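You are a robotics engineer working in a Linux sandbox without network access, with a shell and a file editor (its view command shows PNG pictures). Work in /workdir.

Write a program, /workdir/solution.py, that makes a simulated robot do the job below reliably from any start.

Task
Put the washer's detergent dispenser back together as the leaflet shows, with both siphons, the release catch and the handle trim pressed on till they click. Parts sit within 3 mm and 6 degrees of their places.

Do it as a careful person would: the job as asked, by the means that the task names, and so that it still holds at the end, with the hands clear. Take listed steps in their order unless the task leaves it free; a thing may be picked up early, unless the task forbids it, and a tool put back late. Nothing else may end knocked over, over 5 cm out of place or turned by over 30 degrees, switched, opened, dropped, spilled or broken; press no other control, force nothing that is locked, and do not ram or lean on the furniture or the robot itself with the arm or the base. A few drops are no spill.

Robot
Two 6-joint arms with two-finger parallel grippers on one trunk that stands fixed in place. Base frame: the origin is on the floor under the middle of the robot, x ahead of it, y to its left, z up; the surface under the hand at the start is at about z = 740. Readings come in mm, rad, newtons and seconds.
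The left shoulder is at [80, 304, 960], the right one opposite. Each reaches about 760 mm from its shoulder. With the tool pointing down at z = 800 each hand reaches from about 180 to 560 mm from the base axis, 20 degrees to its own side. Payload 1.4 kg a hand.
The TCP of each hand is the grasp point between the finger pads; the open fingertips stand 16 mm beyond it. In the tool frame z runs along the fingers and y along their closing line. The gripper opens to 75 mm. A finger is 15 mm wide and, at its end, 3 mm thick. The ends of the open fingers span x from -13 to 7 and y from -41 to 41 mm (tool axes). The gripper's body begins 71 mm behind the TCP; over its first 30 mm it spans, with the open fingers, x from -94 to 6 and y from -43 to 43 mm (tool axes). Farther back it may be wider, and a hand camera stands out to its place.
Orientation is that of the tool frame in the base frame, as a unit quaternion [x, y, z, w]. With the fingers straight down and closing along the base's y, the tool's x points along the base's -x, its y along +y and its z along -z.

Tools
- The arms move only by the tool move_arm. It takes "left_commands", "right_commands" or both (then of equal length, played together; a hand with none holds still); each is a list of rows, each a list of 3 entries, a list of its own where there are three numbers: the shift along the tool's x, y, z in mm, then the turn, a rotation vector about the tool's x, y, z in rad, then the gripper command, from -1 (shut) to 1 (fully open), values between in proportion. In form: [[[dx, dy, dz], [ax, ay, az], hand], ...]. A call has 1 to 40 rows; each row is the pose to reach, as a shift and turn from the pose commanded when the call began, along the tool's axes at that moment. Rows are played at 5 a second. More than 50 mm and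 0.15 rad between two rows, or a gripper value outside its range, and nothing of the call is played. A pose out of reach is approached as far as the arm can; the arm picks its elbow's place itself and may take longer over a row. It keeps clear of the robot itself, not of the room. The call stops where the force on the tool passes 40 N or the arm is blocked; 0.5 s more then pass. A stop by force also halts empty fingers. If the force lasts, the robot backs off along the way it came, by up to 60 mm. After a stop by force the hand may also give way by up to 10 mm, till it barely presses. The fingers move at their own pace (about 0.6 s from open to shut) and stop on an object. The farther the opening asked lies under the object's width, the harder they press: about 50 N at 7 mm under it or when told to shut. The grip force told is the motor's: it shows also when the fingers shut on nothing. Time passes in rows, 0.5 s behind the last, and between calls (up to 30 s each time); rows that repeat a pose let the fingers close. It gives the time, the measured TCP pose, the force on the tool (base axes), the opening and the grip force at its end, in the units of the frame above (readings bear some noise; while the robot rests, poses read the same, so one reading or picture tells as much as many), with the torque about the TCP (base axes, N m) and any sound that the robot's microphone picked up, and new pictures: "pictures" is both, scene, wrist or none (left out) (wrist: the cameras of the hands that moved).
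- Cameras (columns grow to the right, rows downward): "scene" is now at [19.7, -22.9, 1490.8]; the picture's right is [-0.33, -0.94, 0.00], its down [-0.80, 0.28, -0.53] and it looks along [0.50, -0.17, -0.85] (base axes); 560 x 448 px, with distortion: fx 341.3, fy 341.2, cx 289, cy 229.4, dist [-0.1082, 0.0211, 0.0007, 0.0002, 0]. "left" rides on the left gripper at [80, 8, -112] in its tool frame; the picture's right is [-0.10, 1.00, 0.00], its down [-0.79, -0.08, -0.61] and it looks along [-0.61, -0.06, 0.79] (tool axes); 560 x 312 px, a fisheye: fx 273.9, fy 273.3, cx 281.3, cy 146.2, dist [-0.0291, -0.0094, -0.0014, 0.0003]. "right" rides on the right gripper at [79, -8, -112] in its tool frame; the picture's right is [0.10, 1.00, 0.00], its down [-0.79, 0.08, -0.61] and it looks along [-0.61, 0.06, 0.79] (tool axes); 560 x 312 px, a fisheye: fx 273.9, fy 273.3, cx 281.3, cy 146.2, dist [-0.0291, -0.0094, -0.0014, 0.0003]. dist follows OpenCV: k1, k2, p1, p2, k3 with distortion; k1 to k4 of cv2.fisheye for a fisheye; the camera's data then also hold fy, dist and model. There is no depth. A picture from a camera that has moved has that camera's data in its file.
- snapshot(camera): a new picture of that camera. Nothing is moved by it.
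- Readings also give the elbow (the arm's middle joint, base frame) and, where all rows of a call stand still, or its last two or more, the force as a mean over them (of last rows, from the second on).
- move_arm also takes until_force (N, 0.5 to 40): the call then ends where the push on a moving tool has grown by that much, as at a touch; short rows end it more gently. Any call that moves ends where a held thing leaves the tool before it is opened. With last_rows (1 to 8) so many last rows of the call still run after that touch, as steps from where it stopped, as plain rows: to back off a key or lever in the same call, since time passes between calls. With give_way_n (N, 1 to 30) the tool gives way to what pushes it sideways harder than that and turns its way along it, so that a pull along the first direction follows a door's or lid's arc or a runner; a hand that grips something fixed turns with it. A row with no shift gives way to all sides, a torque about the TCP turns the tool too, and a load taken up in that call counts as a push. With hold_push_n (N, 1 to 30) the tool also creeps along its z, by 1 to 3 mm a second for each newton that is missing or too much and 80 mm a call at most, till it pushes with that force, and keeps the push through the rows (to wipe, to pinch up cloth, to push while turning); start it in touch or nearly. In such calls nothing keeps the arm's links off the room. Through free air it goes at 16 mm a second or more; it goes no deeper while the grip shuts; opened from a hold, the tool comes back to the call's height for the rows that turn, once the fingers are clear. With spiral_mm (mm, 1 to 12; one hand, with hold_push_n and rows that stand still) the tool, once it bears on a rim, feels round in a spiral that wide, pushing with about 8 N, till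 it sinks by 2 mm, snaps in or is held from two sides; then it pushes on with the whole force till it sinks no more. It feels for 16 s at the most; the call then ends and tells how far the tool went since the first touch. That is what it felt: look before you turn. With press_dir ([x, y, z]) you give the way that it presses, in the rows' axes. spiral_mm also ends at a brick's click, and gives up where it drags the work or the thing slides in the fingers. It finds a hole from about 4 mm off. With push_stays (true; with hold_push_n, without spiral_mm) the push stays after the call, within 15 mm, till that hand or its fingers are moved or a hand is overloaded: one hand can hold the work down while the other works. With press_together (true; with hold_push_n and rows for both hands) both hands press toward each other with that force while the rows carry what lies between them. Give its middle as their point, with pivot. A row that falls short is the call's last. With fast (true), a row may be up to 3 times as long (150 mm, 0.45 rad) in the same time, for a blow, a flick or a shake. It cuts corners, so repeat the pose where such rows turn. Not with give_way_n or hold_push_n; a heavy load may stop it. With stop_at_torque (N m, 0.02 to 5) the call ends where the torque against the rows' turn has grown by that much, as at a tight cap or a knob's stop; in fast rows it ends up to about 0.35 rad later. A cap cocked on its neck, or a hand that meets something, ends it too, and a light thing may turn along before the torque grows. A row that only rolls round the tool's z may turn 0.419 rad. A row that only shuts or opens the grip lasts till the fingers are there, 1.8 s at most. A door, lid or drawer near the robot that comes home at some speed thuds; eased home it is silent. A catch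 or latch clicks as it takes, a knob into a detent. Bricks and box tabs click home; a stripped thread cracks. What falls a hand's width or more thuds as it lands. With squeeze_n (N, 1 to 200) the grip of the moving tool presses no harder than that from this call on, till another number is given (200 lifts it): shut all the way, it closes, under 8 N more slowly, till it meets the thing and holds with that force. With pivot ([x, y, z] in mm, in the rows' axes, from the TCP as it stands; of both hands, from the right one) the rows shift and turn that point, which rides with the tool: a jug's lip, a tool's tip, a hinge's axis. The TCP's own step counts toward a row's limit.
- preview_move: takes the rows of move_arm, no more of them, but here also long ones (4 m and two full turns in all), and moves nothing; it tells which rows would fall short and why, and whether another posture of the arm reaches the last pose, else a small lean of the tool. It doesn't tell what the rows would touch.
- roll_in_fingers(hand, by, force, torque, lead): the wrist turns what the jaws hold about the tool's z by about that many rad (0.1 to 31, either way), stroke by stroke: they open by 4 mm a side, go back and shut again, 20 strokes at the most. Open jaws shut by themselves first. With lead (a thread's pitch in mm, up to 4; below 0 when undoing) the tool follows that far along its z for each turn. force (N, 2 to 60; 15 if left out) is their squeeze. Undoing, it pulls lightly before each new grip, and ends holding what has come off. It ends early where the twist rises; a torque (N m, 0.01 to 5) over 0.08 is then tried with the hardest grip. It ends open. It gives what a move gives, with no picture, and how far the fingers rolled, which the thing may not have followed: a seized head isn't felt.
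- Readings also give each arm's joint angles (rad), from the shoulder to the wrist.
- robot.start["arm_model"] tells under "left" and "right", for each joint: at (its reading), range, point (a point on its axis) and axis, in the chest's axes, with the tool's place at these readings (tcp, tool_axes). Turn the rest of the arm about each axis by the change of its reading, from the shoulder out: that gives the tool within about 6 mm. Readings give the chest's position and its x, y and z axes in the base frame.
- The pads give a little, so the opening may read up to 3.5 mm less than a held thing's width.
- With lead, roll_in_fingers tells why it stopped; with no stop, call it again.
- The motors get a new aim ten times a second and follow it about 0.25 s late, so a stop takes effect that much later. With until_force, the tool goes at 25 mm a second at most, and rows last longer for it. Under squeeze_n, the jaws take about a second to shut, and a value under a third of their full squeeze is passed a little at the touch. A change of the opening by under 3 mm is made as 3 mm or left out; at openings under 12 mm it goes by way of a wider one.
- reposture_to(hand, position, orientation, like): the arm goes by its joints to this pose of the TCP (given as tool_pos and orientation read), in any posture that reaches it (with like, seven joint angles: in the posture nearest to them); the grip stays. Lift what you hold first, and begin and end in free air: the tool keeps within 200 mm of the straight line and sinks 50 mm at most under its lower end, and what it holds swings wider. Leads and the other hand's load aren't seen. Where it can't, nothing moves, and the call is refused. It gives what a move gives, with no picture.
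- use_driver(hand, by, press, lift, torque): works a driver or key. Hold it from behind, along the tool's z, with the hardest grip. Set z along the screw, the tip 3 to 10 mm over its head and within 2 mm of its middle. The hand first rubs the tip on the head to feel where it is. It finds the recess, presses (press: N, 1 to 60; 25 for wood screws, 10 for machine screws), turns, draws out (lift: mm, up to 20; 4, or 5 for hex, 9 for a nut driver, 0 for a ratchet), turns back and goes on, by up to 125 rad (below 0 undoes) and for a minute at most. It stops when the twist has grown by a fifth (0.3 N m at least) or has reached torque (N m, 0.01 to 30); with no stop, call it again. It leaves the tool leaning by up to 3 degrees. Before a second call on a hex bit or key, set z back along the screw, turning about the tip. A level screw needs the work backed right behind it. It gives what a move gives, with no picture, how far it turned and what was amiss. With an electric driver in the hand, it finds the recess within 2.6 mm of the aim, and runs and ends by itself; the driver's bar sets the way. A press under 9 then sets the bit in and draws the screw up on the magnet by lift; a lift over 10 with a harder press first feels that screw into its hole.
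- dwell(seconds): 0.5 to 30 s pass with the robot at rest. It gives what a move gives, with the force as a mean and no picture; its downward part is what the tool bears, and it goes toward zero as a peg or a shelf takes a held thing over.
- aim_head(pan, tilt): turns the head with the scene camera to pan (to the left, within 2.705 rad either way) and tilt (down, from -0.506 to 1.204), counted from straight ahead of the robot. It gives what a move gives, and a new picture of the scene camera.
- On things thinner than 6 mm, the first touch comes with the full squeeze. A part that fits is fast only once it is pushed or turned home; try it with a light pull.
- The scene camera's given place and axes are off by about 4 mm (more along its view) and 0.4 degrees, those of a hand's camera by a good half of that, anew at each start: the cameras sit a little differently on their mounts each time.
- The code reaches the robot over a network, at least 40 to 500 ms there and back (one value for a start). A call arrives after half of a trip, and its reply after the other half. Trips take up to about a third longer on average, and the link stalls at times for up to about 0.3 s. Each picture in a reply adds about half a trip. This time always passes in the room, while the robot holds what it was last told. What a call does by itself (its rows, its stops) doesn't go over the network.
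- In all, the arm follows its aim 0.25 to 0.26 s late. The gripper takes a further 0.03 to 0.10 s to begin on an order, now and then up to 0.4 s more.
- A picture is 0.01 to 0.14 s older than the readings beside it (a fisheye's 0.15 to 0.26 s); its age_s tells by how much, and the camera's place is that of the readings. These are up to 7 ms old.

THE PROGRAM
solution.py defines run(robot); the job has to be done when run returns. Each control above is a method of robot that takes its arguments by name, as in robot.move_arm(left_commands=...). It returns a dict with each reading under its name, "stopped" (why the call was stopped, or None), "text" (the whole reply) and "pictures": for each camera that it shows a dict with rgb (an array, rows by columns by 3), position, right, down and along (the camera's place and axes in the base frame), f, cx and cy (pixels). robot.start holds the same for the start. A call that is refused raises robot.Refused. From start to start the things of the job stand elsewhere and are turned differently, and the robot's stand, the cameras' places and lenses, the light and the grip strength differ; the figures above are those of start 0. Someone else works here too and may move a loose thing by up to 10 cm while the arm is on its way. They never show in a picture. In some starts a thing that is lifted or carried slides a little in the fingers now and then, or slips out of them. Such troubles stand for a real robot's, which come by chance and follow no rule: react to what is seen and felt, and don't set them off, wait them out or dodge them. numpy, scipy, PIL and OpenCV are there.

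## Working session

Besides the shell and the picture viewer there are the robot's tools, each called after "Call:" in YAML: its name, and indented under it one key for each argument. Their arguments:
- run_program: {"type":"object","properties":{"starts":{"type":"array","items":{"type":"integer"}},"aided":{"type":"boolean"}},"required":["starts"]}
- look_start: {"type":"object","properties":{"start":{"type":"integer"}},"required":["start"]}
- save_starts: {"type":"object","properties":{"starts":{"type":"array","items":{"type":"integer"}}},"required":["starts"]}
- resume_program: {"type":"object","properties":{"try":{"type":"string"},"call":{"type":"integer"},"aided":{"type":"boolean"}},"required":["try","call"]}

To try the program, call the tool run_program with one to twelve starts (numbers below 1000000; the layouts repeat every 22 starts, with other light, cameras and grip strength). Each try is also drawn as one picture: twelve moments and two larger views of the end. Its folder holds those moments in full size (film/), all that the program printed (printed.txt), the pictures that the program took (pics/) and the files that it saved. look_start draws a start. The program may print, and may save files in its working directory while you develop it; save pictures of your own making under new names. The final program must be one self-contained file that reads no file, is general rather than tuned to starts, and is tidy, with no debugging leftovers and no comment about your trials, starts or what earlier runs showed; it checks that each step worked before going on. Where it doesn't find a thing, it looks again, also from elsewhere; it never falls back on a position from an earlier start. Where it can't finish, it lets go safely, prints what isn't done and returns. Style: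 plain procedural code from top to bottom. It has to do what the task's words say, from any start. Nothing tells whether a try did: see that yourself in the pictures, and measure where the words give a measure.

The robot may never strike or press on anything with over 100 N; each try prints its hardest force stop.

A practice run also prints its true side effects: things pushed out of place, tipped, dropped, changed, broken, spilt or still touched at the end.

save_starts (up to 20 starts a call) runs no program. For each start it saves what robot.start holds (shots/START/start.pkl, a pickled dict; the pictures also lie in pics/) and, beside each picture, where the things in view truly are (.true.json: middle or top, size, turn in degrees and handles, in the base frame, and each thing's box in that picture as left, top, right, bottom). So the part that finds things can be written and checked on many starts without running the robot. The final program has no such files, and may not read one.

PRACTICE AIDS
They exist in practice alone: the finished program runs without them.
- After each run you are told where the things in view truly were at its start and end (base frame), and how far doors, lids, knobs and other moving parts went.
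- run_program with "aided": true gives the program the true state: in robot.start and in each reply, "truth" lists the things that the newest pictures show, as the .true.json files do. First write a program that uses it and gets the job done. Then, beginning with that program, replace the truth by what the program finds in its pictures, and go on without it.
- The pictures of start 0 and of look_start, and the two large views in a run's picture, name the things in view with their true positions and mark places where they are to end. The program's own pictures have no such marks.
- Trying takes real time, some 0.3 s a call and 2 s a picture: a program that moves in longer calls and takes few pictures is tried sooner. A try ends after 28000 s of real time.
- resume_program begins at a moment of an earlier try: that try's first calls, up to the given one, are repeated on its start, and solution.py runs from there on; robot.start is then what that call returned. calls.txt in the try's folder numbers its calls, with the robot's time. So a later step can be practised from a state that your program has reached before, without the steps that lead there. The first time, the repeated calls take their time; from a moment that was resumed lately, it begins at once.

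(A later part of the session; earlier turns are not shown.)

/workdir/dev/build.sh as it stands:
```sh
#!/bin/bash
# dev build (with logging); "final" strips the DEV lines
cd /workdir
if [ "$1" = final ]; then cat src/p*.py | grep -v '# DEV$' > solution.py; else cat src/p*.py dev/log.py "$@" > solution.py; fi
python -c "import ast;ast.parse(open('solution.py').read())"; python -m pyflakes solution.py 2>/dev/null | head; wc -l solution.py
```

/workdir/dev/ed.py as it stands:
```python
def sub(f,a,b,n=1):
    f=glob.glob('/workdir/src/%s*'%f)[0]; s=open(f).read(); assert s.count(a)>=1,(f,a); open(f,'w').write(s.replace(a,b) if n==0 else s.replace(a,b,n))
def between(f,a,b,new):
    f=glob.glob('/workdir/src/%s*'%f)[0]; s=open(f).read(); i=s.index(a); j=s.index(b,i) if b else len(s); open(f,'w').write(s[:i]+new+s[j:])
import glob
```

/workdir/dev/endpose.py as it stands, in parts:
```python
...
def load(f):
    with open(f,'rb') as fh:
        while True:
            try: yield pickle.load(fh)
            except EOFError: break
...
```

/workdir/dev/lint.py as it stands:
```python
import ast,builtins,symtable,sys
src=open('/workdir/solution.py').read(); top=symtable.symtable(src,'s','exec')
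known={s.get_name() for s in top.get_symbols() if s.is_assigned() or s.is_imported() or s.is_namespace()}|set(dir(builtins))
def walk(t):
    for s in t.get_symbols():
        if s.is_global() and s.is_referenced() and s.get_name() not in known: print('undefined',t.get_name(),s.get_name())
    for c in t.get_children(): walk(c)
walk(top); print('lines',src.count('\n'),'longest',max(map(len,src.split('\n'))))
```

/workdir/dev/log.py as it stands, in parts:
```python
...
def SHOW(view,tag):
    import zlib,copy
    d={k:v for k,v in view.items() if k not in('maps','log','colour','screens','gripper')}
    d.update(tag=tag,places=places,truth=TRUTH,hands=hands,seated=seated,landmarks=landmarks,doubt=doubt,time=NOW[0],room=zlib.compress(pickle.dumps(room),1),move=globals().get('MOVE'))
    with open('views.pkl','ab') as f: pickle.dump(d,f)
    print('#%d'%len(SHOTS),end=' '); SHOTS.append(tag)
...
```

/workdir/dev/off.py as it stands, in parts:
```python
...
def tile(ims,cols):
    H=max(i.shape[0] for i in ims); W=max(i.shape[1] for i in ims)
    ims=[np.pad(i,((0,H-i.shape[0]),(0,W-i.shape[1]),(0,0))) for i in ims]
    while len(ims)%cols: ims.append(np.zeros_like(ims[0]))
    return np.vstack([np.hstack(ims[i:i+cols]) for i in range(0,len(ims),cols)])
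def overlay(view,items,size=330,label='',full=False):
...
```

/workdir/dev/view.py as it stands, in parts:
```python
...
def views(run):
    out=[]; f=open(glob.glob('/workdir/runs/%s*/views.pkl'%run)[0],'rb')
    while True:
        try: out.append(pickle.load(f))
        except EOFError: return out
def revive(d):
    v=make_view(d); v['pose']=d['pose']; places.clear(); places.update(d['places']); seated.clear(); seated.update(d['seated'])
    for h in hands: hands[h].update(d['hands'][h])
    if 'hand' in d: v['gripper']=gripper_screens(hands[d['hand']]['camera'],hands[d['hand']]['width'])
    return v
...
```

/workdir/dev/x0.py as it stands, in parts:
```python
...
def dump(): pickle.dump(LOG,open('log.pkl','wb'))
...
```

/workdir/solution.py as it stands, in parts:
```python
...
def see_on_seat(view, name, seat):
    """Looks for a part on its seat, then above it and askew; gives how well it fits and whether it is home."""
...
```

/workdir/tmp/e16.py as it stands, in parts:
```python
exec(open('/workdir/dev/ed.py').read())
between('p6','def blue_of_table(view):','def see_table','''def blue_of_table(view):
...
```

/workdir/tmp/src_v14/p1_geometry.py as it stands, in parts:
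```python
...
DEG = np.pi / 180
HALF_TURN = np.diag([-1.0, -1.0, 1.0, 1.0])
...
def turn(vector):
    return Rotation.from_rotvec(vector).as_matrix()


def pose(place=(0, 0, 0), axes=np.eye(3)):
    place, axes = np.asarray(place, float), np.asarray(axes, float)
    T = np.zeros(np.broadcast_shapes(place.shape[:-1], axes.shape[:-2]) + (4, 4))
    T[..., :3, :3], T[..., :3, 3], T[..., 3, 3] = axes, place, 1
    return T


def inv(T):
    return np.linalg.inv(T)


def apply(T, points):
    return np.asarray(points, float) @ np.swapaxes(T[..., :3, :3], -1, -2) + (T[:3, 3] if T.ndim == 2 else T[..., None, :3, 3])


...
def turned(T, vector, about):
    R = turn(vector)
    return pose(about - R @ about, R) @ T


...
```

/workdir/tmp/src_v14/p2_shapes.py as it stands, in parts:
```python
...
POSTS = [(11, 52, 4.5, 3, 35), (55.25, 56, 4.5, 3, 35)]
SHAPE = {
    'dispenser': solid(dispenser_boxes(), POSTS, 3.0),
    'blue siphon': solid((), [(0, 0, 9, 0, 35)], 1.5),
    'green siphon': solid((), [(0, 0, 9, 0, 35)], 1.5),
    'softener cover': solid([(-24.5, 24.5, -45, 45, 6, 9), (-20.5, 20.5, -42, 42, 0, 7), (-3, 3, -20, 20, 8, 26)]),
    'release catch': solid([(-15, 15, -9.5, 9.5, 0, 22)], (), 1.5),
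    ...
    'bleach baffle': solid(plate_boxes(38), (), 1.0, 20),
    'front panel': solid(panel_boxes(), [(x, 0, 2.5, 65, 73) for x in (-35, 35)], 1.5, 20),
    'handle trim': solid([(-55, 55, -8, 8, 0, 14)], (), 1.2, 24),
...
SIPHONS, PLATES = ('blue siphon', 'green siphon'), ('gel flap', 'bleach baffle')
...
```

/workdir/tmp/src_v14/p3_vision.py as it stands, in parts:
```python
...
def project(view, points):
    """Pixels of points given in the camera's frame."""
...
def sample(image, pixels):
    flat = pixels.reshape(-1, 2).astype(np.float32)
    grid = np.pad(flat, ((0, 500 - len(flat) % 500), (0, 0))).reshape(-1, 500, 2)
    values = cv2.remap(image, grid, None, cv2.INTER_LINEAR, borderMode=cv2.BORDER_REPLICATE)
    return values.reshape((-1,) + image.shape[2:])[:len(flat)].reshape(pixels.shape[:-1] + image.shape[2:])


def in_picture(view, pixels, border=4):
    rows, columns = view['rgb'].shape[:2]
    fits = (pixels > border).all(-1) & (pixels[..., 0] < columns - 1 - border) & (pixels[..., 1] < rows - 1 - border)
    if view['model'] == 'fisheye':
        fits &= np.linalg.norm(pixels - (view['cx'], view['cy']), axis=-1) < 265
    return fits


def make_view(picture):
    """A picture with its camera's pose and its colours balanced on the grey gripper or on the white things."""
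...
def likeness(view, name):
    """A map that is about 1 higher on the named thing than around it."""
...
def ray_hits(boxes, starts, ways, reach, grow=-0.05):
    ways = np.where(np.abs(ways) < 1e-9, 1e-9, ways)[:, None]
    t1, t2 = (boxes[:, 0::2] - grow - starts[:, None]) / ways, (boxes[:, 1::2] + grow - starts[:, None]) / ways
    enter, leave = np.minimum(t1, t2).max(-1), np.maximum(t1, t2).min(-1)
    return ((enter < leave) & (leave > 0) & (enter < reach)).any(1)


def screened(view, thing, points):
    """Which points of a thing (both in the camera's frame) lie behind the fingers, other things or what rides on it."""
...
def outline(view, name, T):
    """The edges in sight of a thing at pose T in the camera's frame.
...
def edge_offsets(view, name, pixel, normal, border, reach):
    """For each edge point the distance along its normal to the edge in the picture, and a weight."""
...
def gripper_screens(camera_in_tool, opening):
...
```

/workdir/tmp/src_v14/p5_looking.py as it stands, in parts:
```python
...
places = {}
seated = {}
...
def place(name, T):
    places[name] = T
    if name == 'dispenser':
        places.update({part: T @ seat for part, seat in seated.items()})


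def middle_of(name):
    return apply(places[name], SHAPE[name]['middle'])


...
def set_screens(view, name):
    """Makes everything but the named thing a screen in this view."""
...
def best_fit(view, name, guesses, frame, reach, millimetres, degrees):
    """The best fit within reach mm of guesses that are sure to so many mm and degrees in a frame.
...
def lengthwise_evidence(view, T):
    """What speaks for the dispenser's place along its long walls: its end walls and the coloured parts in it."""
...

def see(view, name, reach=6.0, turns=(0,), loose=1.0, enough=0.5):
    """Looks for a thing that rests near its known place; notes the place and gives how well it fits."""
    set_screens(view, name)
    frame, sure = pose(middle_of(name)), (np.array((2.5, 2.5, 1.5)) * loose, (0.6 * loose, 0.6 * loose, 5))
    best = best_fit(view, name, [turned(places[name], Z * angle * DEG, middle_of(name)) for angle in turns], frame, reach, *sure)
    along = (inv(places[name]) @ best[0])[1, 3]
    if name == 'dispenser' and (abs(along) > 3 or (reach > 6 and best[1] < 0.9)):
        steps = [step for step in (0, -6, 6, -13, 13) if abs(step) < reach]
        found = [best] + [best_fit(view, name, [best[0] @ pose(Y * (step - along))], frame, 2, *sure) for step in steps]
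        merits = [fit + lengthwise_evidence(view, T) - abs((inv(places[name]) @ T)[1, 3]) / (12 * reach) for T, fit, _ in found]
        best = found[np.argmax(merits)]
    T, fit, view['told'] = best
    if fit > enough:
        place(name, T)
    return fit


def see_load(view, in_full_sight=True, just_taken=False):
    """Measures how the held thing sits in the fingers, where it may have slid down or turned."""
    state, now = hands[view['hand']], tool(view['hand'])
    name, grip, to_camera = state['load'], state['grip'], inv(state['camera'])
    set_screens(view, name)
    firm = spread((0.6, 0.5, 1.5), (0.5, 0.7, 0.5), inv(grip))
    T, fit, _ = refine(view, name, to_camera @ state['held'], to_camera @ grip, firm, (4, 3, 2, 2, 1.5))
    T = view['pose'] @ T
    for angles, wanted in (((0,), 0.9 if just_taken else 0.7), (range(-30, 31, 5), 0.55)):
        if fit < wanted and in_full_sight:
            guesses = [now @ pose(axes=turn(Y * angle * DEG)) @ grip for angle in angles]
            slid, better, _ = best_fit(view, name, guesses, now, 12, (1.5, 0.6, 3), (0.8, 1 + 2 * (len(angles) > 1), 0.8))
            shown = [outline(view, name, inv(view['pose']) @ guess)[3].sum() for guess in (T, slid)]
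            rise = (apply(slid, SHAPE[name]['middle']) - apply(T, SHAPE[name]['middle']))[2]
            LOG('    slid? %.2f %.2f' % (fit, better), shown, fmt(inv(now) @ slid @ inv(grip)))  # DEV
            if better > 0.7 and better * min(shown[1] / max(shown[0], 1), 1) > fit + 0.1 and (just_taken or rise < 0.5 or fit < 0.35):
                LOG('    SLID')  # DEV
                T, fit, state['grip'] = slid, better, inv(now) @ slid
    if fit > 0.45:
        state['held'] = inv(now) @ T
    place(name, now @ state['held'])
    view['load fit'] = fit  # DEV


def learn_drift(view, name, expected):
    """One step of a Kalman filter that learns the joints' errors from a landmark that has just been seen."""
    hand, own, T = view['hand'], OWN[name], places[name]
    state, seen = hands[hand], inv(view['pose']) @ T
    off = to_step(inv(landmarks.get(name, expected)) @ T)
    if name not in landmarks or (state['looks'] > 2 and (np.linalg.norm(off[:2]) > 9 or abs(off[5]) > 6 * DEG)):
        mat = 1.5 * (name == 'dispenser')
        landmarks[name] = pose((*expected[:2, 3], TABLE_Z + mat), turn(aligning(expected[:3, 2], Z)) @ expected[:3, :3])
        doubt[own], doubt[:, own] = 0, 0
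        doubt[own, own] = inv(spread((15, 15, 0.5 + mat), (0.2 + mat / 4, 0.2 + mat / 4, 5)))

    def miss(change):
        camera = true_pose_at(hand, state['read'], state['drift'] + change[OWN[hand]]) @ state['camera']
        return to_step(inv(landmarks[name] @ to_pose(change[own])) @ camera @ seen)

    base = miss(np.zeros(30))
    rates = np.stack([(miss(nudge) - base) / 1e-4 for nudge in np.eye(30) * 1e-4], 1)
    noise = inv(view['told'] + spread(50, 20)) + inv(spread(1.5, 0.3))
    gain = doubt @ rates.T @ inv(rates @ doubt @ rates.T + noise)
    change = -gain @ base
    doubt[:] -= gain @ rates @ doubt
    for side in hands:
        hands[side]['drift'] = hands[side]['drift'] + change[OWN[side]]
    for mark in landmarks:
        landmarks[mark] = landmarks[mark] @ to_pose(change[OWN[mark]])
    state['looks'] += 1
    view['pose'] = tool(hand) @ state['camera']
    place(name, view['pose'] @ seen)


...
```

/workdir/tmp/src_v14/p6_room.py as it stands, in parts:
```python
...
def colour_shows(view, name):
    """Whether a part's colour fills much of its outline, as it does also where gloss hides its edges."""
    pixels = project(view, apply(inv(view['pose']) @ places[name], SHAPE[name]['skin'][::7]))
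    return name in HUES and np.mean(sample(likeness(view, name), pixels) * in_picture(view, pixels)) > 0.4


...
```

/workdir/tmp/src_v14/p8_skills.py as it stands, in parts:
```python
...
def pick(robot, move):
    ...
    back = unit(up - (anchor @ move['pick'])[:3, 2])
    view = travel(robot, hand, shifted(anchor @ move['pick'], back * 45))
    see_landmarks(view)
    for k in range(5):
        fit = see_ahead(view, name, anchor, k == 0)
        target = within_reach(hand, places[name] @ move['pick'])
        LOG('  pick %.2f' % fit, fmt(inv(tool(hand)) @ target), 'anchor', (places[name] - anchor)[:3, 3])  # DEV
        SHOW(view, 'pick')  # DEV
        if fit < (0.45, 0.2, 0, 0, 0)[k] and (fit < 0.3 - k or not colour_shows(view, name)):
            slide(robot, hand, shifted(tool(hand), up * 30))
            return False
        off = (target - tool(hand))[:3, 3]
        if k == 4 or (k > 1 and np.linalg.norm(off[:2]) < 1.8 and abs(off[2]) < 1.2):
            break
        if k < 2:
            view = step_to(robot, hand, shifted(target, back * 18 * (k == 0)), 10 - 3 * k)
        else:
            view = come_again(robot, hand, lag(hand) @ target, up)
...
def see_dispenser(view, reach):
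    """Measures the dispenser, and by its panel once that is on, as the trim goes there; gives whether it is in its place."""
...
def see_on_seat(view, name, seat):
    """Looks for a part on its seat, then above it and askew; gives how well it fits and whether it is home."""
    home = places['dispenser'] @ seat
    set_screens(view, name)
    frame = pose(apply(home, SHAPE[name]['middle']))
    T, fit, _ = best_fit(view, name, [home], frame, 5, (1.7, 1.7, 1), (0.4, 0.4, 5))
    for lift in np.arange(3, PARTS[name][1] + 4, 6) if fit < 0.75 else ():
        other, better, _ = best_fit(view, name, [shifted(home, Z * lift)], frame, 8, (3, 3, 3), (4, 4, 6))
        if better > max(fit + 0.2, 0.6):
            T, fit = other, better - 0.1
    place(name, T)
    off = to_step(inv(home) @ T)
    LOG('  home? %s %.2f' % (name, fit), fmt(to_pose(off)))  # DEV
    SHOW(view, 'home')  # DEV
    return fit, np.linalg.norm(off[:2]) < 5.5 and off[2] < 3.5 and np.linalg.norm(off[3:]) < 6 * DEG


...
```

```bash
cd /workdir && cat > tmp/k1.py <<'E'
import sys; A=sys.argv; __name__='x'; exec(open('/workdir/dev/view.py').read())
D='/workdir/runs/063_start463/pics/'
mount=json.load(open(D+'000_left.json'))
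def pv(n,width):
    v=make_view(load(D+n+'_left.png'))
    ax=np.array([[-0.10,1,0],[-0.79,-0.08,-0.61],[-0.61,-0.06,0.79]]).T
    cam=pose((80,8,-112),Rotation.from_matrix(ax).as_matrix()); v['gripper']=gripper_screens(cam,width); return v
true=pose((367,205,740),turn(Z*-161*DEG)); ims=[]
def post_share(v,T):
    out=[]
    for name,(x,y,r,lo,hi) in zip(SIPHONS,POSTS):
        pts=np.array([(x,y,z) for z in np.arange(8,34,2.)]); seen=inv(v['pose'])@T; px=project(v,apply(seen,pts))
        vis=in_picture(v,px)&~ray_hits(SHAPE['dispenser']['opaque'][:-2],pts,inv(seen)[:3,3]-pts,1)&~screened(v,seen,apply(seen,pts))
        out.append('%d/%d'%(np.sum(sample(likeness(v,name),px)*vis),vis.sum()))
    return out
for n,w in (('137',18),('138',18),('139',18),('141',18),('151',18),('154',30),('157',0),('181',0),('233',0)):
    v=pv(n,w); places.clear(); place('dispenser',true); set_screens(v,'dispenser'); eye=v['pose'][:3,3]
    guesses=[turned(true,(np.array(k)-2)*3*DEG,eye) for k in np.ndindex(5,5,5)]
    T,fit,_=best_fit(v,'dispenser',guesses,pose(middle_of('dispenser')),22,12,3); place('dispenser',T); frame=pose(middle_of('dispenser'))
    print(n,'fit %.2f'%fit,fmt(inv(true)@T))
    rows=[]
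    for s in (-18,-12,-6,0,6,12,18):
        U,f,_=best_fit(v,'dispenser',[T@pose(Y*s)],frame,2,np.array((5,5,3)),(1.2,1.2,5))
        print('    ',s,'-> %.1f fit %.2f ev %.2f'%((inv(T)@U)[1,3],f,lengthwise_evidence(v,U)),post_share(v,U))
    ims.append(overlay(v,[('dispenser',inv(v['pose'])@T)],460,n,True))
cv2.imwrite('/workdir/tmp/v.png',tile(ims,3))
E
python tmp/k1.py
```

```text
137 fit 0.90 [-2.3 17.1  0.4][ 3.2  0.8 -4.4]
     -18 -> -13.4 fit 0.57 ev 0.01 ['0/13', '0/0']
     -12 -> -12.8 fit 0.57 ev 0.01 ['0/13', '0/0']
     -6 -> -0.0 fit 0.91 ev 0.52 ['13/13', '0/0']
     0 -> 0.0 fit 0.90 ev 0.52 ['13/13', '0/0']
     6 -> 0.0 fit 0.90 ev 0.52 ['13/13', '0/0']
     12 -> 12.1 fit 0.59 ev 0.07 ['0/13', '0/0']
     18 -> 12.4 fit 0.59 ev 0.07 ['0/13', '0/0']
138 fit 0.95 [-2.  15.   0.7][ 3.2  0.8 -4.2]
     -18 -> -12.8 fit 0.60 ev 0.03 ['0/13', '0/13']
     -12 -> -12.4 fit 0.59 ev 0.02 ['0/13', '0/13']
     -6 -> -0.0 fit 0.95 ev 0.48 ['13/13', '13/13']
     0 -> 0.0 fit 0.95 ev 0.48 ['13/13', '13/13']
     6 -> 0.0 fit 0.95 ev 0.48 ['13/13', '13/13']
     12 -> 12.3 fit 0.61 ev 0.08 ['6/13', '0/13']
     18 -> 12.4 fit 0.61 ev 0.08 ['6/13', '0/13']
139 fit 0.95 [-0.8 16.2  1.1][ 3.2  0.8 -4.4]
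     -18 -> -12.7 fit 0.57 ev 0.01 ['0/13', '0/13']
     -12 -> -12.4 fit 0.58 ev 0.00 ['0/13', '0/13']
     -6 -> -0.0 fit 0.95 ev 0.50 ['13/13', '13/13']
     0 -> -0.0 fit 0.95 ev 0.50 ['13/13', '13/13']
     6 -> 7.8 fit 0.58 ev 0.04 ['2/13', '0/13']
     12 -> 12.1 fit 0.56 ev 0.07 ['2/13', '0/13']
     18 -> 16.0 fit 0.53 ev 0.04 ['0/13', '0/13']
141 fit 0.95 [-0.5 16.5  1.1][ 3.2  0.8 -4.4]
     -18 -> -12.6 fit 0.58 ev 0.01 ['0/13', '0/13']
     -12 -> -12.4 fit 0.58 ev 0.01 ['0/13', '0/13']
     -6 -> 0.0 fit 0.95 ev 0.51 ['13/13', '13/13']
     0 -> 0.0 fit 0.95 ev 0.51 ['13/13', '13/13']
     6 -> 0.0 fit 0.95 ev 0.51 ['13/13', '13/13']
     12 -> 12.1 fit 0.58 ev 0.07 ['5/13', '0/13']
     18 -> 12.2 fit 0.58 ev 0.07 ['5/13', '0/13']
151 fit 0.95 [-0.4 14.7 -0.4][ 3.2  0.8 -4.4]
     -18 -> -15.0 fit 0.60 ev 0.01 ['0/12', '0/13']
     -12 -> -9.6 fit 0.64 ev 0.04 ['0/13', '0/13']
     -6 -> -0.0 fit 0.95 ev 0.42 ['11/12', '13/13']
     0 -> 0.0 fit 0.95 ev 0.43 ['11/12', '13/13']
     6 -> 0.0 fit 0.95 ev 0.43 ['11/12', '13/13']
     12 -> 12.2 fit 0.60 ev 0.07 ['11/13', '0/13']
     18 -> 15.7 fit 0.55 ev 0.03 ['10/13', '0/13']
154 fit 0.97 [-1.1 14.3  1.6][ 3.2  0.7 -4.2]
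     -18 -> -13.9 fit 0.55 ev 0.03 ['0/13', '0/13']
     -12 -> -12.7 fit 0.58 ev 0.04 ['0/13', '0/13']
     -6 -> -0.0 fit 0.97 ev 0.50 ['13/13', '13/13']
     0 -> 0.0 fit 0.97 ev 0.50 ['13/13', '13/13']
     6 -> 0.0 fit 0.97 ev 0.50 ['13/13', '13/13']
     12 -> 12.3 fit 0.61 ev 0.07 ['13/13', '0/13']
     18 -> 12.3 fit 0.61 ev 0.07 ['13/13', '0/13']
157 fit 0.98 [-0.3 14.8  1.6][ 3.3  1.  -4.5]
     -18 -> -13.3 fit 0.57 ev 0.01 ['0/13', '0/13']
     -12 -> -11.5 fit 0.59 ev 0.04 ['0/13', '0/13']
     -6 -> -0.0 fit 0.98 ev 0.59 ['13/13', '13/13']
     0 -> 0.0 fit 0.99 ev 0.59 ['13/13', '13/13']
     6 -> 0.0 fit 0.99 ev 0.59 ['13/13', '13/13']
     12 -> 12.5 fit 0.57 ev 0.08 ['13/13', '0/13']
     18 -> 22.3 fit 0.50 ev 0.02 ['12/13', '0/13']
181 fit 0.98 [-0.  14.2  2.7][ 3.2  0.8 -4.3]
     -18 -> -15.4 fit 0.55 ev 0.02 ['0/13', '0/13']
     -12 -> -12.2 fit 0.60 ev 0.04 ['0/13', '0/13']
     -6 -> -0.0 fit 0.98 ev 0.60 ['13/13', '13/13']
     0 -> 0.0 fit 0.98 ev 0.60 ['13/13', '13/13']
     6 -> 3.7 fit 0.65 ev 0.04 ['12/13', '12/13']
     12 -> 12.2 fit 0.58 ev 0.08 ['13/13', '0/13']
     18 -> 12.3 fit 0.59 ev 0.08 ['13/13', '0/13']
233 fit 0.97 [ 2.9 12.   2.5][ 3.1  0.7 -4.6]
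     -18 -> -19.9 fit 0.57 ev 0.01 ['0/13', '0/13']
     -12 -> -11.5 fit 0.62 ev 0.05 ['0/13', '0/13']
     -6 -> -0.0 fit 0.97 ev 0.60 ['13/13', '13/13']
     0 -> 0.0 fit 0.97 ev 0.60 ['13/13', '13/13']
     6 -> 0.0 fit 0.97 ev 0.60 ['13/13', '13/13']
     12 -> 12.3 fit 0.61 ev 0.08 ['13/13', '0/13']
     18 -> 20.0 fit 0.54 ev 0.02 ['13/13', '0/13']
```

View /workdir/tmp/v.png

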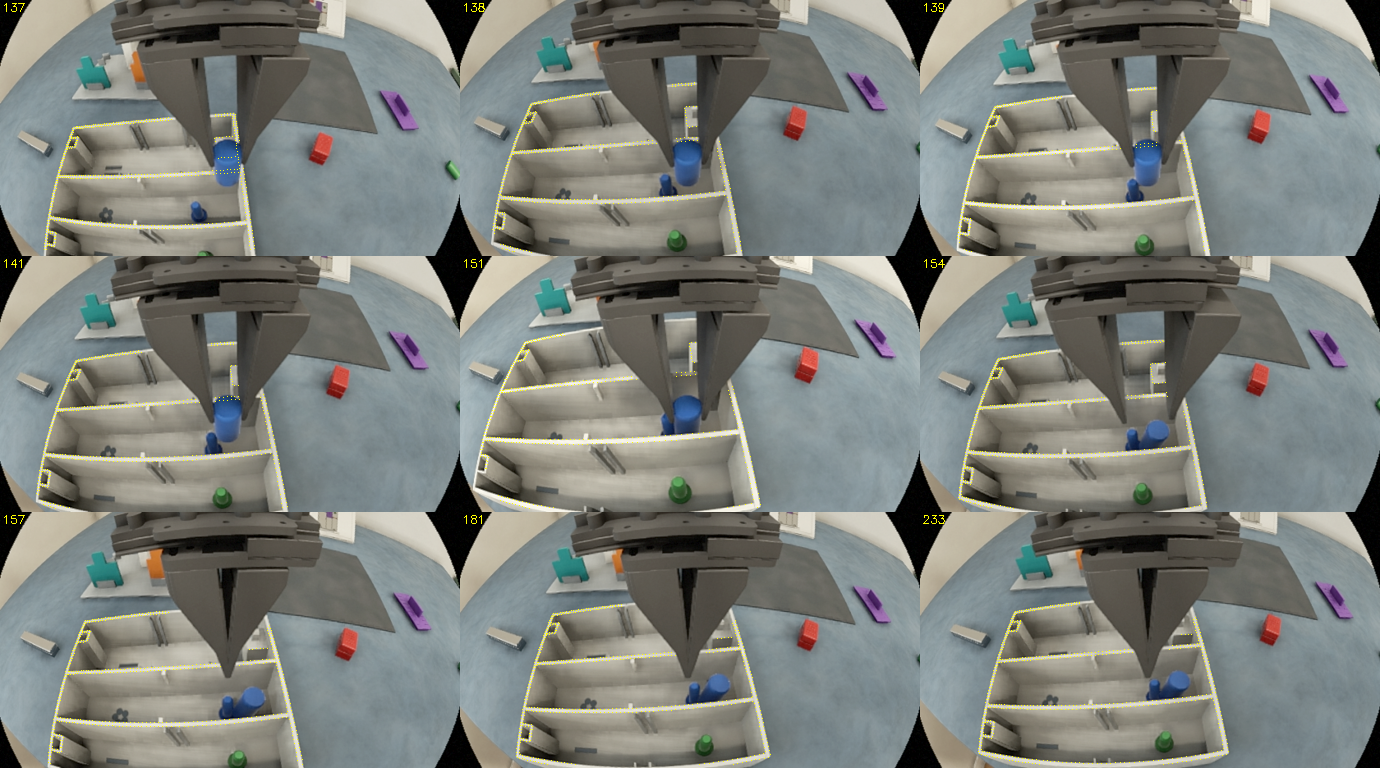

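```bash
cd /workdir && cat > tmp/k0.py <<'E'
import sys; A=sys.argv; __name__='x'; exec(open('/workdir/dev/view.py').read())
import os
P=[];Dv=[]; rng=np.random.default_rng(0)
for d in sorted(glob.glob('/workdir/runs/05[289]_*')+glob.glob('/workdir/runs/062_*')+glob.glob('/workdir/runs/046_*')):
    run=os.path.basename(d)
    for i,v in enumerate(views(run)):
        if 'hand' not in v: continue
        v.pop('room',None); v['id']='%s_%s:%d'%(run[:3],run[-3:],i); m=v.get('move') or {}
        if 'front panel' in v['places'] and (m.get('name')=='front panel' and v['tag'] in('pick','lifted','ins','home','over') or v['tag']=='inspect' and 'bleach baffle' in v['seated'] and 'gel flap' in v['seated'] and 'front panel' not in v['seated']): P.append(v)
        if v['tag'] in('ins','top','home') and rng.random()<0.25: Dv.append(v)
pickle.dump(P,open('/workdir/tmp/panel_views.pkl','wb')); pickle.dump(Dv,open('/workdir/tmp/disp_views.pkl','wb')); print(len(P),len(Dv))
E
time python tmp/k0.py; cat > tmp/k2.py <<'E'
import sys; A=sys.argv; __name__='x'; exec(open('/workdir/dev/view.py').read())
def hook_fit(view,T):
    point,pixel,normal,border,_=outline(view,'front panel',inv(view['pose'])@T)
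    out=border&(point[:,1]>10)
    if out.sum()<1: return 0,0
    offset,weight=edge_offsets(view,'front panel',pixel[out],normal[out],border[out],2.5)
    return np.sum((np.abs(offset)<2)*np.clip(3*weight,0,1)),out.sum()
R={}
for d in pickle.load(open('/workdir/tmp/panel_views.pkl','rb')):
    v=revive(d); set_screens(v,'front panel'); T=places['front panel']
    if T[2,2]<0.9: continue
    a,b=hook_fit(v,T),hook_fit(v,T@HALF_TURN); R.setdefault(d['tag'],[]).append((d['id'],*a,*b))
for tag,rows in R.items():
    M=np.array([r[1:] for r in rows]); s=M[:,0]/(M[:,1]+6)-M[:,2]/(M[:,3]+6)
    print(tag,len(rows),'n right',np.percentile(M[:,1],(0,10,50)),'n wrong',np.percentile(M[:,3],(0,10,50)),'diff pct',np.percentile(s,(0,2,10,25,50,90)).round(2))
    print('   ',[(rows[k][0],*M[k].round().astype(int).tolist()) for k in np.argsort(s)[:6]])
E
time python tmp/k2.py
```

```text
854 952
inspect 67 n right [22.  30.6 67. ] n wrong [22.  38.8 62. ] diff pct [0.41 0.46 0.55 0.68 0.73 0.86]
    [('052_391:171', 14, 24, 2, 36), ('052_385:148', 55, 65, 13, 32), ('062_460:146', 32, 39, 15, 60), ('046_361:186', 50, 60, 13, 46), ('059_419:147', 55, 68, 7, 23), ('058_397:136', 49, 62, 7, 25)]
pick 326 n right [ 0. 31. 56.] n wrong [ 5.  28.  57.5] diff pct [-0.15  0.09  0.43  0.62  0.76  0.86]
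    [('062_457:130', 0, 0, 6, 35), ('058_413:120', 0, 22, 6, 36), ('059_435:133', 2, 23, 8, 35), ('059_435:131', 5, 38, 8, 38), ('058_413:117', 2, 34, 3, 46), ('062_457:128', 9, 22, 11, 37)]
lifted 78 n right [ 0.  14.7 34. ] n wrong [ 0.  11.7 34.5] diff pct [-0.19 -0.03  0.35  0.65  0.76  0.85]
    [('058_413:121', 0, 22, 7, 30), ('059_435:135', 0, 23, 2, 28), ('046_364:126', 0, 0, 0, 8), ('052_388:121', 8, 34, 3, 24), ('059_430:128', 2, 2, 0, 10), ('062_457:131', 13, 20, 8, 36)]
ins 282 n right [ 0. 14. 31.] n wrong [ 8. 12. 30.] diff pct [-0.07  0.11  0.55  0.67  0.73  0.84]
    [('046_364:128', 0, 0, 1, 9), ('046_364:127', 0, 0, 0, 8), ('046_364:129', 0, 0, 0, 9), ('046_364:130', 0, 0, 0, 9), ('046_364:131', 0, 0, 0, 8), ('058_405:173', 26, 39, 22, 39)]
home 55 n right [ 8. 15. 25.] n wrong [ 1. 12. 19.] diff pct [0.42 0.44 0.53 0.6  0.68 0.78]
    [('059_430:138', 9, 12, 2, 15), ('062_459:127', 10, 14, 3, 44), ('046_364:132', 7, 8, 1, 12), ('058_396:138', 21, 29, 2, 12), ('059_422:171', 12, 15, 3, 37), ('062_447:145', 14, 17, 4, 29)]
over 25 n right [ 0.  12.4 26. ] n wrong [ 0.  0. 36.] diff pct [-0.02 -0.02  0.14  0.44  0.59  0.75]
    [('046_361:184', 0, 11, 1, 45), ('059_435:136', 4, 23, 5, 28), ('058_410:189', 0, 0, 0, 0), ('058_410:114', 17, 26, 7, 37), ('058_410:117', 17, 26, 5, 36), ('058_413:122', 18, 26, 7, 35)]
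real	0m6.533s
user	0m2.737s
sys	0m3.723s

real	0m11.454s
user	0m11.295s
sys	0m0.260s
```

```bash
cd /workdir && cat > tmp/e1.py <<'E'
exec(open('/workdir/dev/ed.py').read())
sub('p5',"def learn_drift(view, name, expected):",'''def faces_backwards(view):
    """Whether the panel's hooks stick out on the other side than was thought."""
    set_screens(view, 'front panel')
    shares = []
    for T in (places['front panel'], places['front panel'] @ HALF_TURN):
        point, pixel, normal, border, _ = outline(view, 'front panel', inv(view['pose']) @ T)
        out = border & (point[:, 1] > 10)
        offset, weight = edge_offsets(view, 'front panel', pixel[out], normal[out], border[out], 2.5) if out.any() else (9, 0)
        shares.append(np.sum((np.abs(offset) < 2) * np.clip(3 * weight, 0, 1)) / (out.sum() + 6))
    view['hooks'] = shares  # DEV
    return places['front panel'][2, 2] > 0.9 and shares[1] > shares[0] + 0.3


def learn_drift(view, name, expected):''')
E
python tmp/e1.py; cat > tmp/k3.py <<'E'
import sys; A=sys.argv; __name__='x'; exec(open('/workdir/dev/view.py').read())
R={}; N='front panel'
for d in pickle.load(open('/workdir/tmp/panel_views.pkl','rb')):
    v=revive(d); T=places[N]
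    if T[2,2]<0.9: continue
    right=faces_backwards(v)
    places[N]=T@HALF_TURN; fit=see(v,N,8,(0,),1,0.4) if d['tag']!='ins' else 0
    R.setdefault(d['tag'],[]).append((right,faces_backwards(v),fit,v['hooks'][1]-v['hooks'][0]))
for tag,rows in R.items():
    M=np.array(rows,float); print(tag,len(M),'false alarms',M[:,0].sum(),'caught',M[:,1].mean().round(2),'wrong-side fit',np.percentile(M[:,2],(10,50,90)).round(2),np.percentile(M[:,3],(0,5,25,50)).round(2))
D='/workdir/runs/063_start474/pics/'
def pv(n,width):
    v=make_view(load(D+n+'_left.png'))
    ax=np.array([[-0.10,1,0],[-0.79,-0.08,-0.61],[-0.61,-0.06,0.79]]).T
    cam=pose((80,8,-112),Rotation.from_matrix(ax).as_matrix()); v['gripper']=gripper_screens(cam,width); return v
ims=[]
for n,w,c,yaw in (('332',75,(640,479,776.5),92),('334',45,(640,479,776.5),92),('336',75,(640,479,776.5),92),('339',45,(640,479,776.5),92),('340',45,(640,479,776.5),92),('353',30,(462,349,779),0),('354',30,(462,349,779),0)):
    v=pv(n,w); places.clear(); seated.clear(); Rz=turn(Z*yaw*DEG); true=pose(np.array(c)-Rz@SHAPE[N]['middle'],Rz); places[N]=true; set_screens(v,N); eye=v['pose'][:3,3]
    guesses=[turned(true,(np.array(k)-2)*3*DEG,eye) for k in np.ndindex(5,5,5)]
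    T,fit,_=best_fit(v,N,guesses,pose(middle_of(N)),22,12,3); places[N]=T; a=faces_backwards(v),np.round(v['hooks'],2)
    ims.append(overlay(v,[(N,inv(v['pose'])@T)],330,n))
    places[N]=T@HALF_TURN; f2=see(v,N,8,(0,),2,0.3); print(n,'right %.2f'%fit,a,'wrong %.2f'%f2,faces_backwards(v),np.round(v['hooks'],2))
cv2.imwrite('/workdir/tmp/v.png',tile(ims,7))
E
time python tmp/k3.py
```

```text
inspect 67 false alarms 0.0 caught 1.0 wrong-side fit [0.23 0.33 0.57] [0.31 0.49 0.65 0.74]
pick 326 false alarms 0.0 caught 0.91 wrong-side fit [0.18 0.33 0.47] [-0.62  0.11  0.61  0.74]
lifted 78 false alarms 0.0 caught 0.87 wrong-side fit [0.19 0.34 0.52] [-0.49 -0.08  0.57  0.75]
ins 282 false alarms 0.0 caught 0.95 wrong-side fit [0. 0. 0.] [-0.07  0.25  0.67  0.73]
home 55 false alarms 0.0 caught 0.96 wrong-side fit [0.36 0.55 0.72] [0.12 0.42 0.55 0.63]
over 25 false alarms 0.0 caught 0.76 wrong-side fit [0.17 0.38 0.57] [-0.38 -0.02  0.31  0.58]
332 right 0.94 (np.False_, array([0.87, 0.14])) wrong 0.70 True [0.08 0.87]
334 right 0.83 (np.False_, array([0.81, 0.03])) wrong 0.22 True [0.03 0.81]
336 right 0.95 (np.False_, array([0.76, 0.33])) wrong 0.78 True [0.33 0.76]
339 right 0.86 (np.False_, array([0.73, 0.11])) wrong 0.49 True [0.11 0.78]
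340 right 0.64 (np.False_, array([0.5 , 0.11])) wrong 0.29 True [0.11 0.5 ]
353 right 0.86 (np.False_, array([0.82, 0.43])) wrong 0.36 True [0.4 0.8]
354 right 0.96 (np.False_, array([0.89, 0.62])) wrong 0.56 False [0.61 0.88]
real	0m39.645s
user	0m39.520s
sys	0m0.255s
```

View /workdir/tmp/v.png

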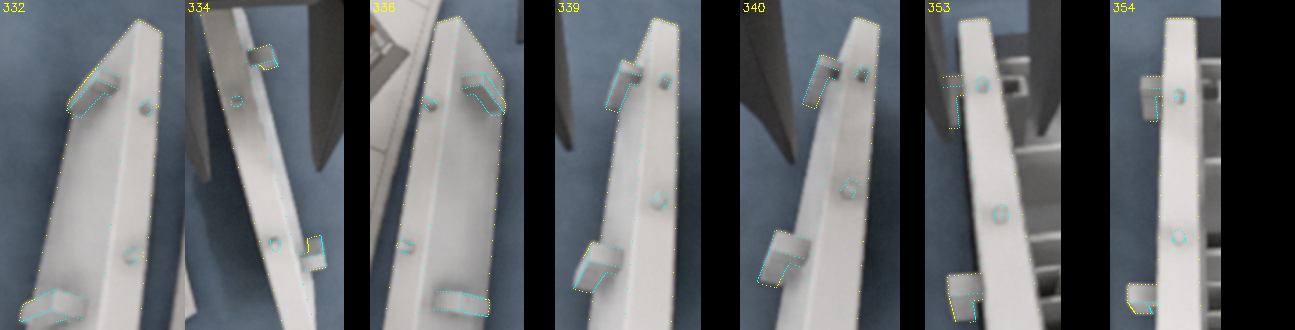

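```bash
cd /workdir && cat > tmp/e2.py <<'E'
exec(open('/workdir/dev/ed.py').read())
s=open('/workdir/src/p5_looking.py').read(); a=s.index('def faces_backwards'); b=s.index('def learn_drift')
s=s[:a]+'''def proves_backwards(view, name):
    """Whether it is the upright panel with its hooks on the other side than was thought; its noted pose is then turned round."""
    if name != 'front panel' or places[name][2, 2] < 0.9:
        return False
    set_screens(view, name)
    shares = []
    for T in (places[name], places[name] @ HALF_TURN):
        point, pixel, normal, border, _ = outline(view, name, inv(view['pose']) @ T)
        out = border & (point[:, 1] > 10)
        offset, weight = edge_offsets(view, name, pixel[out], normal[out], border[out], 2.5) if out.any() else (9, 0)
        shares.append(np.sum((np.abs(offset) < 2) * np.clip(3 * weight, 0, 1)) / (out.sum() + 6))
    backwards = shares[1] > shares[0] + 0.27
    LOG('  BACKWARDS', shares) if backwards else None  # DEV
    if backwards:
        place(name, places[name] @ HALF_TURN)
    return backwards


'''+s[b:]
open('/workdir/src/p5_looking.py','w').write(s)
sub('p8',"""        if name == 'dispenser':
            see(view, name, 8, (0,), 2)
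        if is_on_guide""","""        if proves_backwards(view, name) or name == 'dispenser':
            see(view, name, 8, (0,), 2)
        if is_on_guide""")
sub('p8',"""        if fit < (0.45, 0.2, 0, 0, 0)[k] and (fit < 0.3 - k or not colour_shows(view, name)):
""","""        unseen = fit < (0.45, 0.2, 0, 0, 0)[k] and (fit < 0.3 - k or not colour_shows(view, name))
        if unseen or (k < 2 and proves_backwards(view, name)):
""")
sub('p8',"""    return fit, np.linalg.norm(off[:2]) < 5.5 and off[2] < 3.5 and np.linalg.norm(off[3:]) < 6 * DEG
""","""    in_place = np.linalg.norm(off[:2]) < 5.5 and off[2] < 3.5 and np.linalg.norm(off[3:]) < 6 * DEG
    return fit, in_place and not proves_backwards(view, name)
""")
E
python tmp/e2.py; cat > tmp/k4.py <<'E'
import sys; A=sys.argv; __name__='x'; exec(open('/workdir/dev/view.py').read())
R={}
for d in pickle.load(open('/workdir/tmp/disp_views.pkl','rb')):
    v=revive(d); T=places['dispenser']; set_screens(v,'dispenser'); frame=pose(middle_of('dispenser')); sure=(np.array((5,5,3)),(1.2,1.2,5))
    U,f,_=best_fit(v,'dispenser',[T],frame,4,*sure); e=lengthwise_evidence(v,U); row=[f,e]
    for s in (-12,12):
        W,g,_=best_fit(v,'dispenser',[T@pose(Y*s)],frame,4,*sure); row+=[g,lengthwise_evidence(v,W),(inv(T)@W)[1,3]]
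    R.setdefault(d['move']['name'] if d.get('move') else '?',[]).append((d['id'],row))
pickle.dump(R,open('/workdir/tmp/k4.pkl','wb'))
for n,rows in R.items():
    M=np.array([r[1] for r in rows]); W=np.r_[M[:,2:5],M[:,5:8]]; W=W[np.abs(W[:,2])>5]; P=lambda x,q:np.percentile(x,q).round(2)
    print('%-15s'%n,len(M),'right fit',P(M[:,0],(0,5,50)),'ev',P(M[:,1],(0,5,50)),'| alias',len(W),'fit',P(W[:,0],(50,95,100)),'ev',P(W[:,1],(50,95,100)))
E
time python tmp/k4.py
```

```text
blue siphon     103 right fit [0.9  0.95 0.97] ev [0.37 0.5  0.57] | alias 196 fit [0.6  0.62 0.65] ev [0.07 0.1  0.12]
green siphon    114 right fit [0.92 0.93 0.97] ev [0.29 0.35 0.49] | alias 204 fit [0.63 0.67 0.72] ev [0.05 0.1  0.12]
softener cover  105 right fit [0.7  0.9  0.95] ev [0.04 0.12 0.22] | alias 206 fit [0.69 0.8  0.93] ev [0.02 0.07 0.13]
release catch   134 right fit [0.75 0.81 0.87] ev [0.4  0.44 0.52] | alias 266 fit [0.64 0.74 0.79] ev [0.37 0.51 0.61]
bleach baffle   98 right fit [0.91 0.93 0.98] ev [0.36 0.48 1.09] | alias 196 fit [0.59 0.66 0.7 ] ev [0.48 0.71 0.75]
front panel     90 right fit [0.81 0.88 0.96] ev [1.61 1.93 2.05] | alias 153 fit [0.76 0.89 0.91] ev [1.4  1.83 1.9 ]
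handle trim     227 right fit [0.77 0.86 0.96] ev [1.02 1.37 1.89] | alias 330 fit [0.82 0.94 0.96] ev [1.23 1.8  1.9 ]
gel flap        81 right fit [0.91 0.93 0.99] ev [0.64 0.68 0.95] | alias 160 fit [0.62 0.67 0.69] ev [0.41 0.6  0.69]
real	4m19.545s
user	4m17.389s
sys	0m0.344s
```

```bash
cd /workdir && grep -n "proves_backwards" src/*.py && cat > tmp/e3.py <<'E'
exec(open('/workdir/dev/ed.py').read())
sub('p5',"""    if name == 'dispenser' and (abs(along) > 3 or (reach > 6 and best[1] < 0.9)):
        steps = [step for step in (0, -6, 6, -13, 13) if abs(step) < reach]
""","""    poor = best[1] < 0.8  # the long walls alone make a fair fit, however far it has slid along them
    if name == 'dispenser' and (abs(along) > 3 or poor or (reach > 6 and best[1] < 0.9)):
        steps = [step for step in (0, -6, 6, -13, 13, -20, 20, -27, 27) if abs(step) < reach + 14 * poor]
""")
E
python tmp/e3.py; cat > tmp/k5.py <<'E'
import sys,re; A=sys.argv; __name__='x'; exec(open('/workdir/dev/view.py').read())
old=open('/workdir/tmp/src_v14/p5_looking.py').read(); old=old[old.index('def see(view'):old.index('def see_load')]
new_see=see; exec(old); old_see=see
fits={i:r[0] for rows in pickle.load(open('/workdir/tmp/k4.pkl','rb')).values() for i,r in rows}
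V=pickle.load(open('/workdir/tmp/disp_views.pkl','rb'))
def trial(d,s,f,reaches):
    global see
    see=f; v=revive(d); T=places['dispenser']; place('dispenser',T@pose(Y*s))
    for r in reaches: ok=see_dispenser(v,r)
    return (inv(T)@places['dispenser'])[1,3],ok
if A[1]=='0':
    poor=[d for d in V if fits[d['id']]<0.85]; t=time.time()
    E=np.array([[trial(d,0,new_see,(r,))[0] for r in (4,8,14)] for d in poor]); print('true prior, poor fit:',len(poor),'worst move',np.abs(E).max(0),'%.0fs'%(time.time()-t))
    print([(d['id'],e) for d,e in zip(poor,E) if np.abs(e).max()>2])
else:
    for s in (-25,25):
        for name,f in (('old',old_see),('new',new_see)):
            E=np.array([trial(d,s,f,(14,4)) for d in V[3::32]]); print(s,name,len(E),'right',(np.abs(E[:,0])<2).sum(),'wrong but accepted',((np.abs(E[:,0])>2)&(E[:,1]>0)).sum(),flush=True)
E
export OMP_NUM_THREADS=1 OPENBLAS_NUM_THREADS=1; (timeout 500 python tmp/k5.py 0 > tmp/k5a.txt 2>&1 &) ; time timeout 500 python tmp/k5.py 1; cat tmp/k5a.txt
```

```text
src/p5_looking.py:139:def proves_backwards(view, name):
src/p8_skills.py:207:        if proves_backwards(view, name) or name == 'dispenser':
src/p8_skills.py:306:        if unseen or (k < 2 and proves_backwards(view, name)):
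src/p8_skills.py:615:    return fit, in_place and not proves_backwards(view, name)
-25 old 30 right 7 wrong but accepted 23
-25 new 30 right 25 wrong but accepted 5
25 old 30 right 5 wrong but accepted 25
25 new 30 right 28 wrong but accepted 2
true prior, poor fit: 54 worst move [0.45 3.26 2.63] 72s
[('059_418:189', array([ 0.  , -3.26, -0.  ])), ('059_422:168', array([ 0.01, -2.64, -2.63]))]
real	1m35.994s
user	1m34.322s
sys	0m0.645s
```

```bash
cd /workdir && cat > tmp/k6.py <<'E'
import sys; A=sys.argv; __name__='x'; exec(open('/workdir/dev/view.py').read())
LOG=SHOW=lambda *a:None; N='front panel'; fa=hit=n=homes=bad=0
for d in pickle.load(open('/workdir/tmp/panel_views.pkl','rb'))[::3]:
    v=revive(d); T=places[N]
    if T[2,2]<0.9: continue
    n+=1; fa+=proves_backwards(v,N); places[N]=T@HALF_TURN; hit+=proves_backwards(v,N)
    if d['tag']=='home': homes+=1; bad+=not see_on_seat(v,N,d['move']['goal'])[1]
print(n,'false alarms',fa,'caught',hit,'home views',homes,'rejected',bad)
E
timeout 60 python tmp/k6.py && cp -r src tmp/src_v15 && dev/build.sh final && python dev/lint.py && cp solution.py tmp/final_v15.py && diff tmp/final_v14.py solution.py
```

```text
278 false alarms 0 caught 265 home views 17 rejected 0
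2313 solution.py
lines 2313 longest 140
750,751c750,752
<     if name == 'dispenser' and (abs(along) > 3 or (reach > 6 and best[1] < 0.9)):
<         steps = [step for step in (0, -6, 6, -13, 13) if abs(step) < reach]
---
>     poor = best[1] < 0.8  # the long walls alone make a fair fit, however far it has slid along them
>     if name == 'dispenser' and (abs(along) > 3 or poor or (reach > 6 and best[1] < 0.9)):
>         steps = [step for step in (0, -6, 6, -13, 13, -20, 20, -27, 27) if abs(step) < reach + 14 * poor]
781a783,799
> def proves_backwards(view, name):
>     """Whether it is the upright panel with its hooks on the other side than was thought; its noted pose is then turned round."""
>     if name != 'front panel' or places[name][2, 2] < 0.9:
>         return False
>     set_screens(view, name)
>     shares = []
>     for T in (places[name], places[name] @ HALF_TURN):
>         point, pixel, normal, border, _ = outline(view, name, inv(view['pose']) @ T)
>         out = border & (point[:, 1] > 10)
>         offset, weight = edge_offsets(view, name, pixel[out], normal[out], border[out], 2.5) if out.any() else (9, 0)
>         shares.append(np.sum((np.abs(offset) < 2) * np.clip(3 * weight, 0, 1)) / (out.sum() + 6))
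>     backwards = shares[1] > shares[0] + 0.27
>     if backwards:
>         place(name, places[name] @ HALF_TURN)
>     return backwards
> 
> 
1736c1754
<         if name == 'dispenser':
---
>         if proves_backwards(view, name) or name == 'dispenser':
1829c1847,1848
<         if fit < (0.45, 0.2, 0, 0, 0)[k] and (fit < 0.3 - k or not colour_shows(view, name)):
---
>         unseen = fit < (0.45, 0.2, 0, 0, 0)[k] and (fit < 0.3 - k or not colour_shows(view, name))
>         if unseen or (k < 2 and proves_backwards(view, name)):
2112c2131,2132
<     return fit, np.linalg.norm(off[:2]) < 5.5 and off[2] < 3.5 and np.linalg.norm(off[3:]) < 6 * DEG
---
>     in_place = np.linalg.norm(off[:2]) < 5.5 and off[2] < 3.5 and np.linalg.norm(off[3:]) < 6 * DEG
>     return fit, in_place and not proves_backwards(view, name)
```

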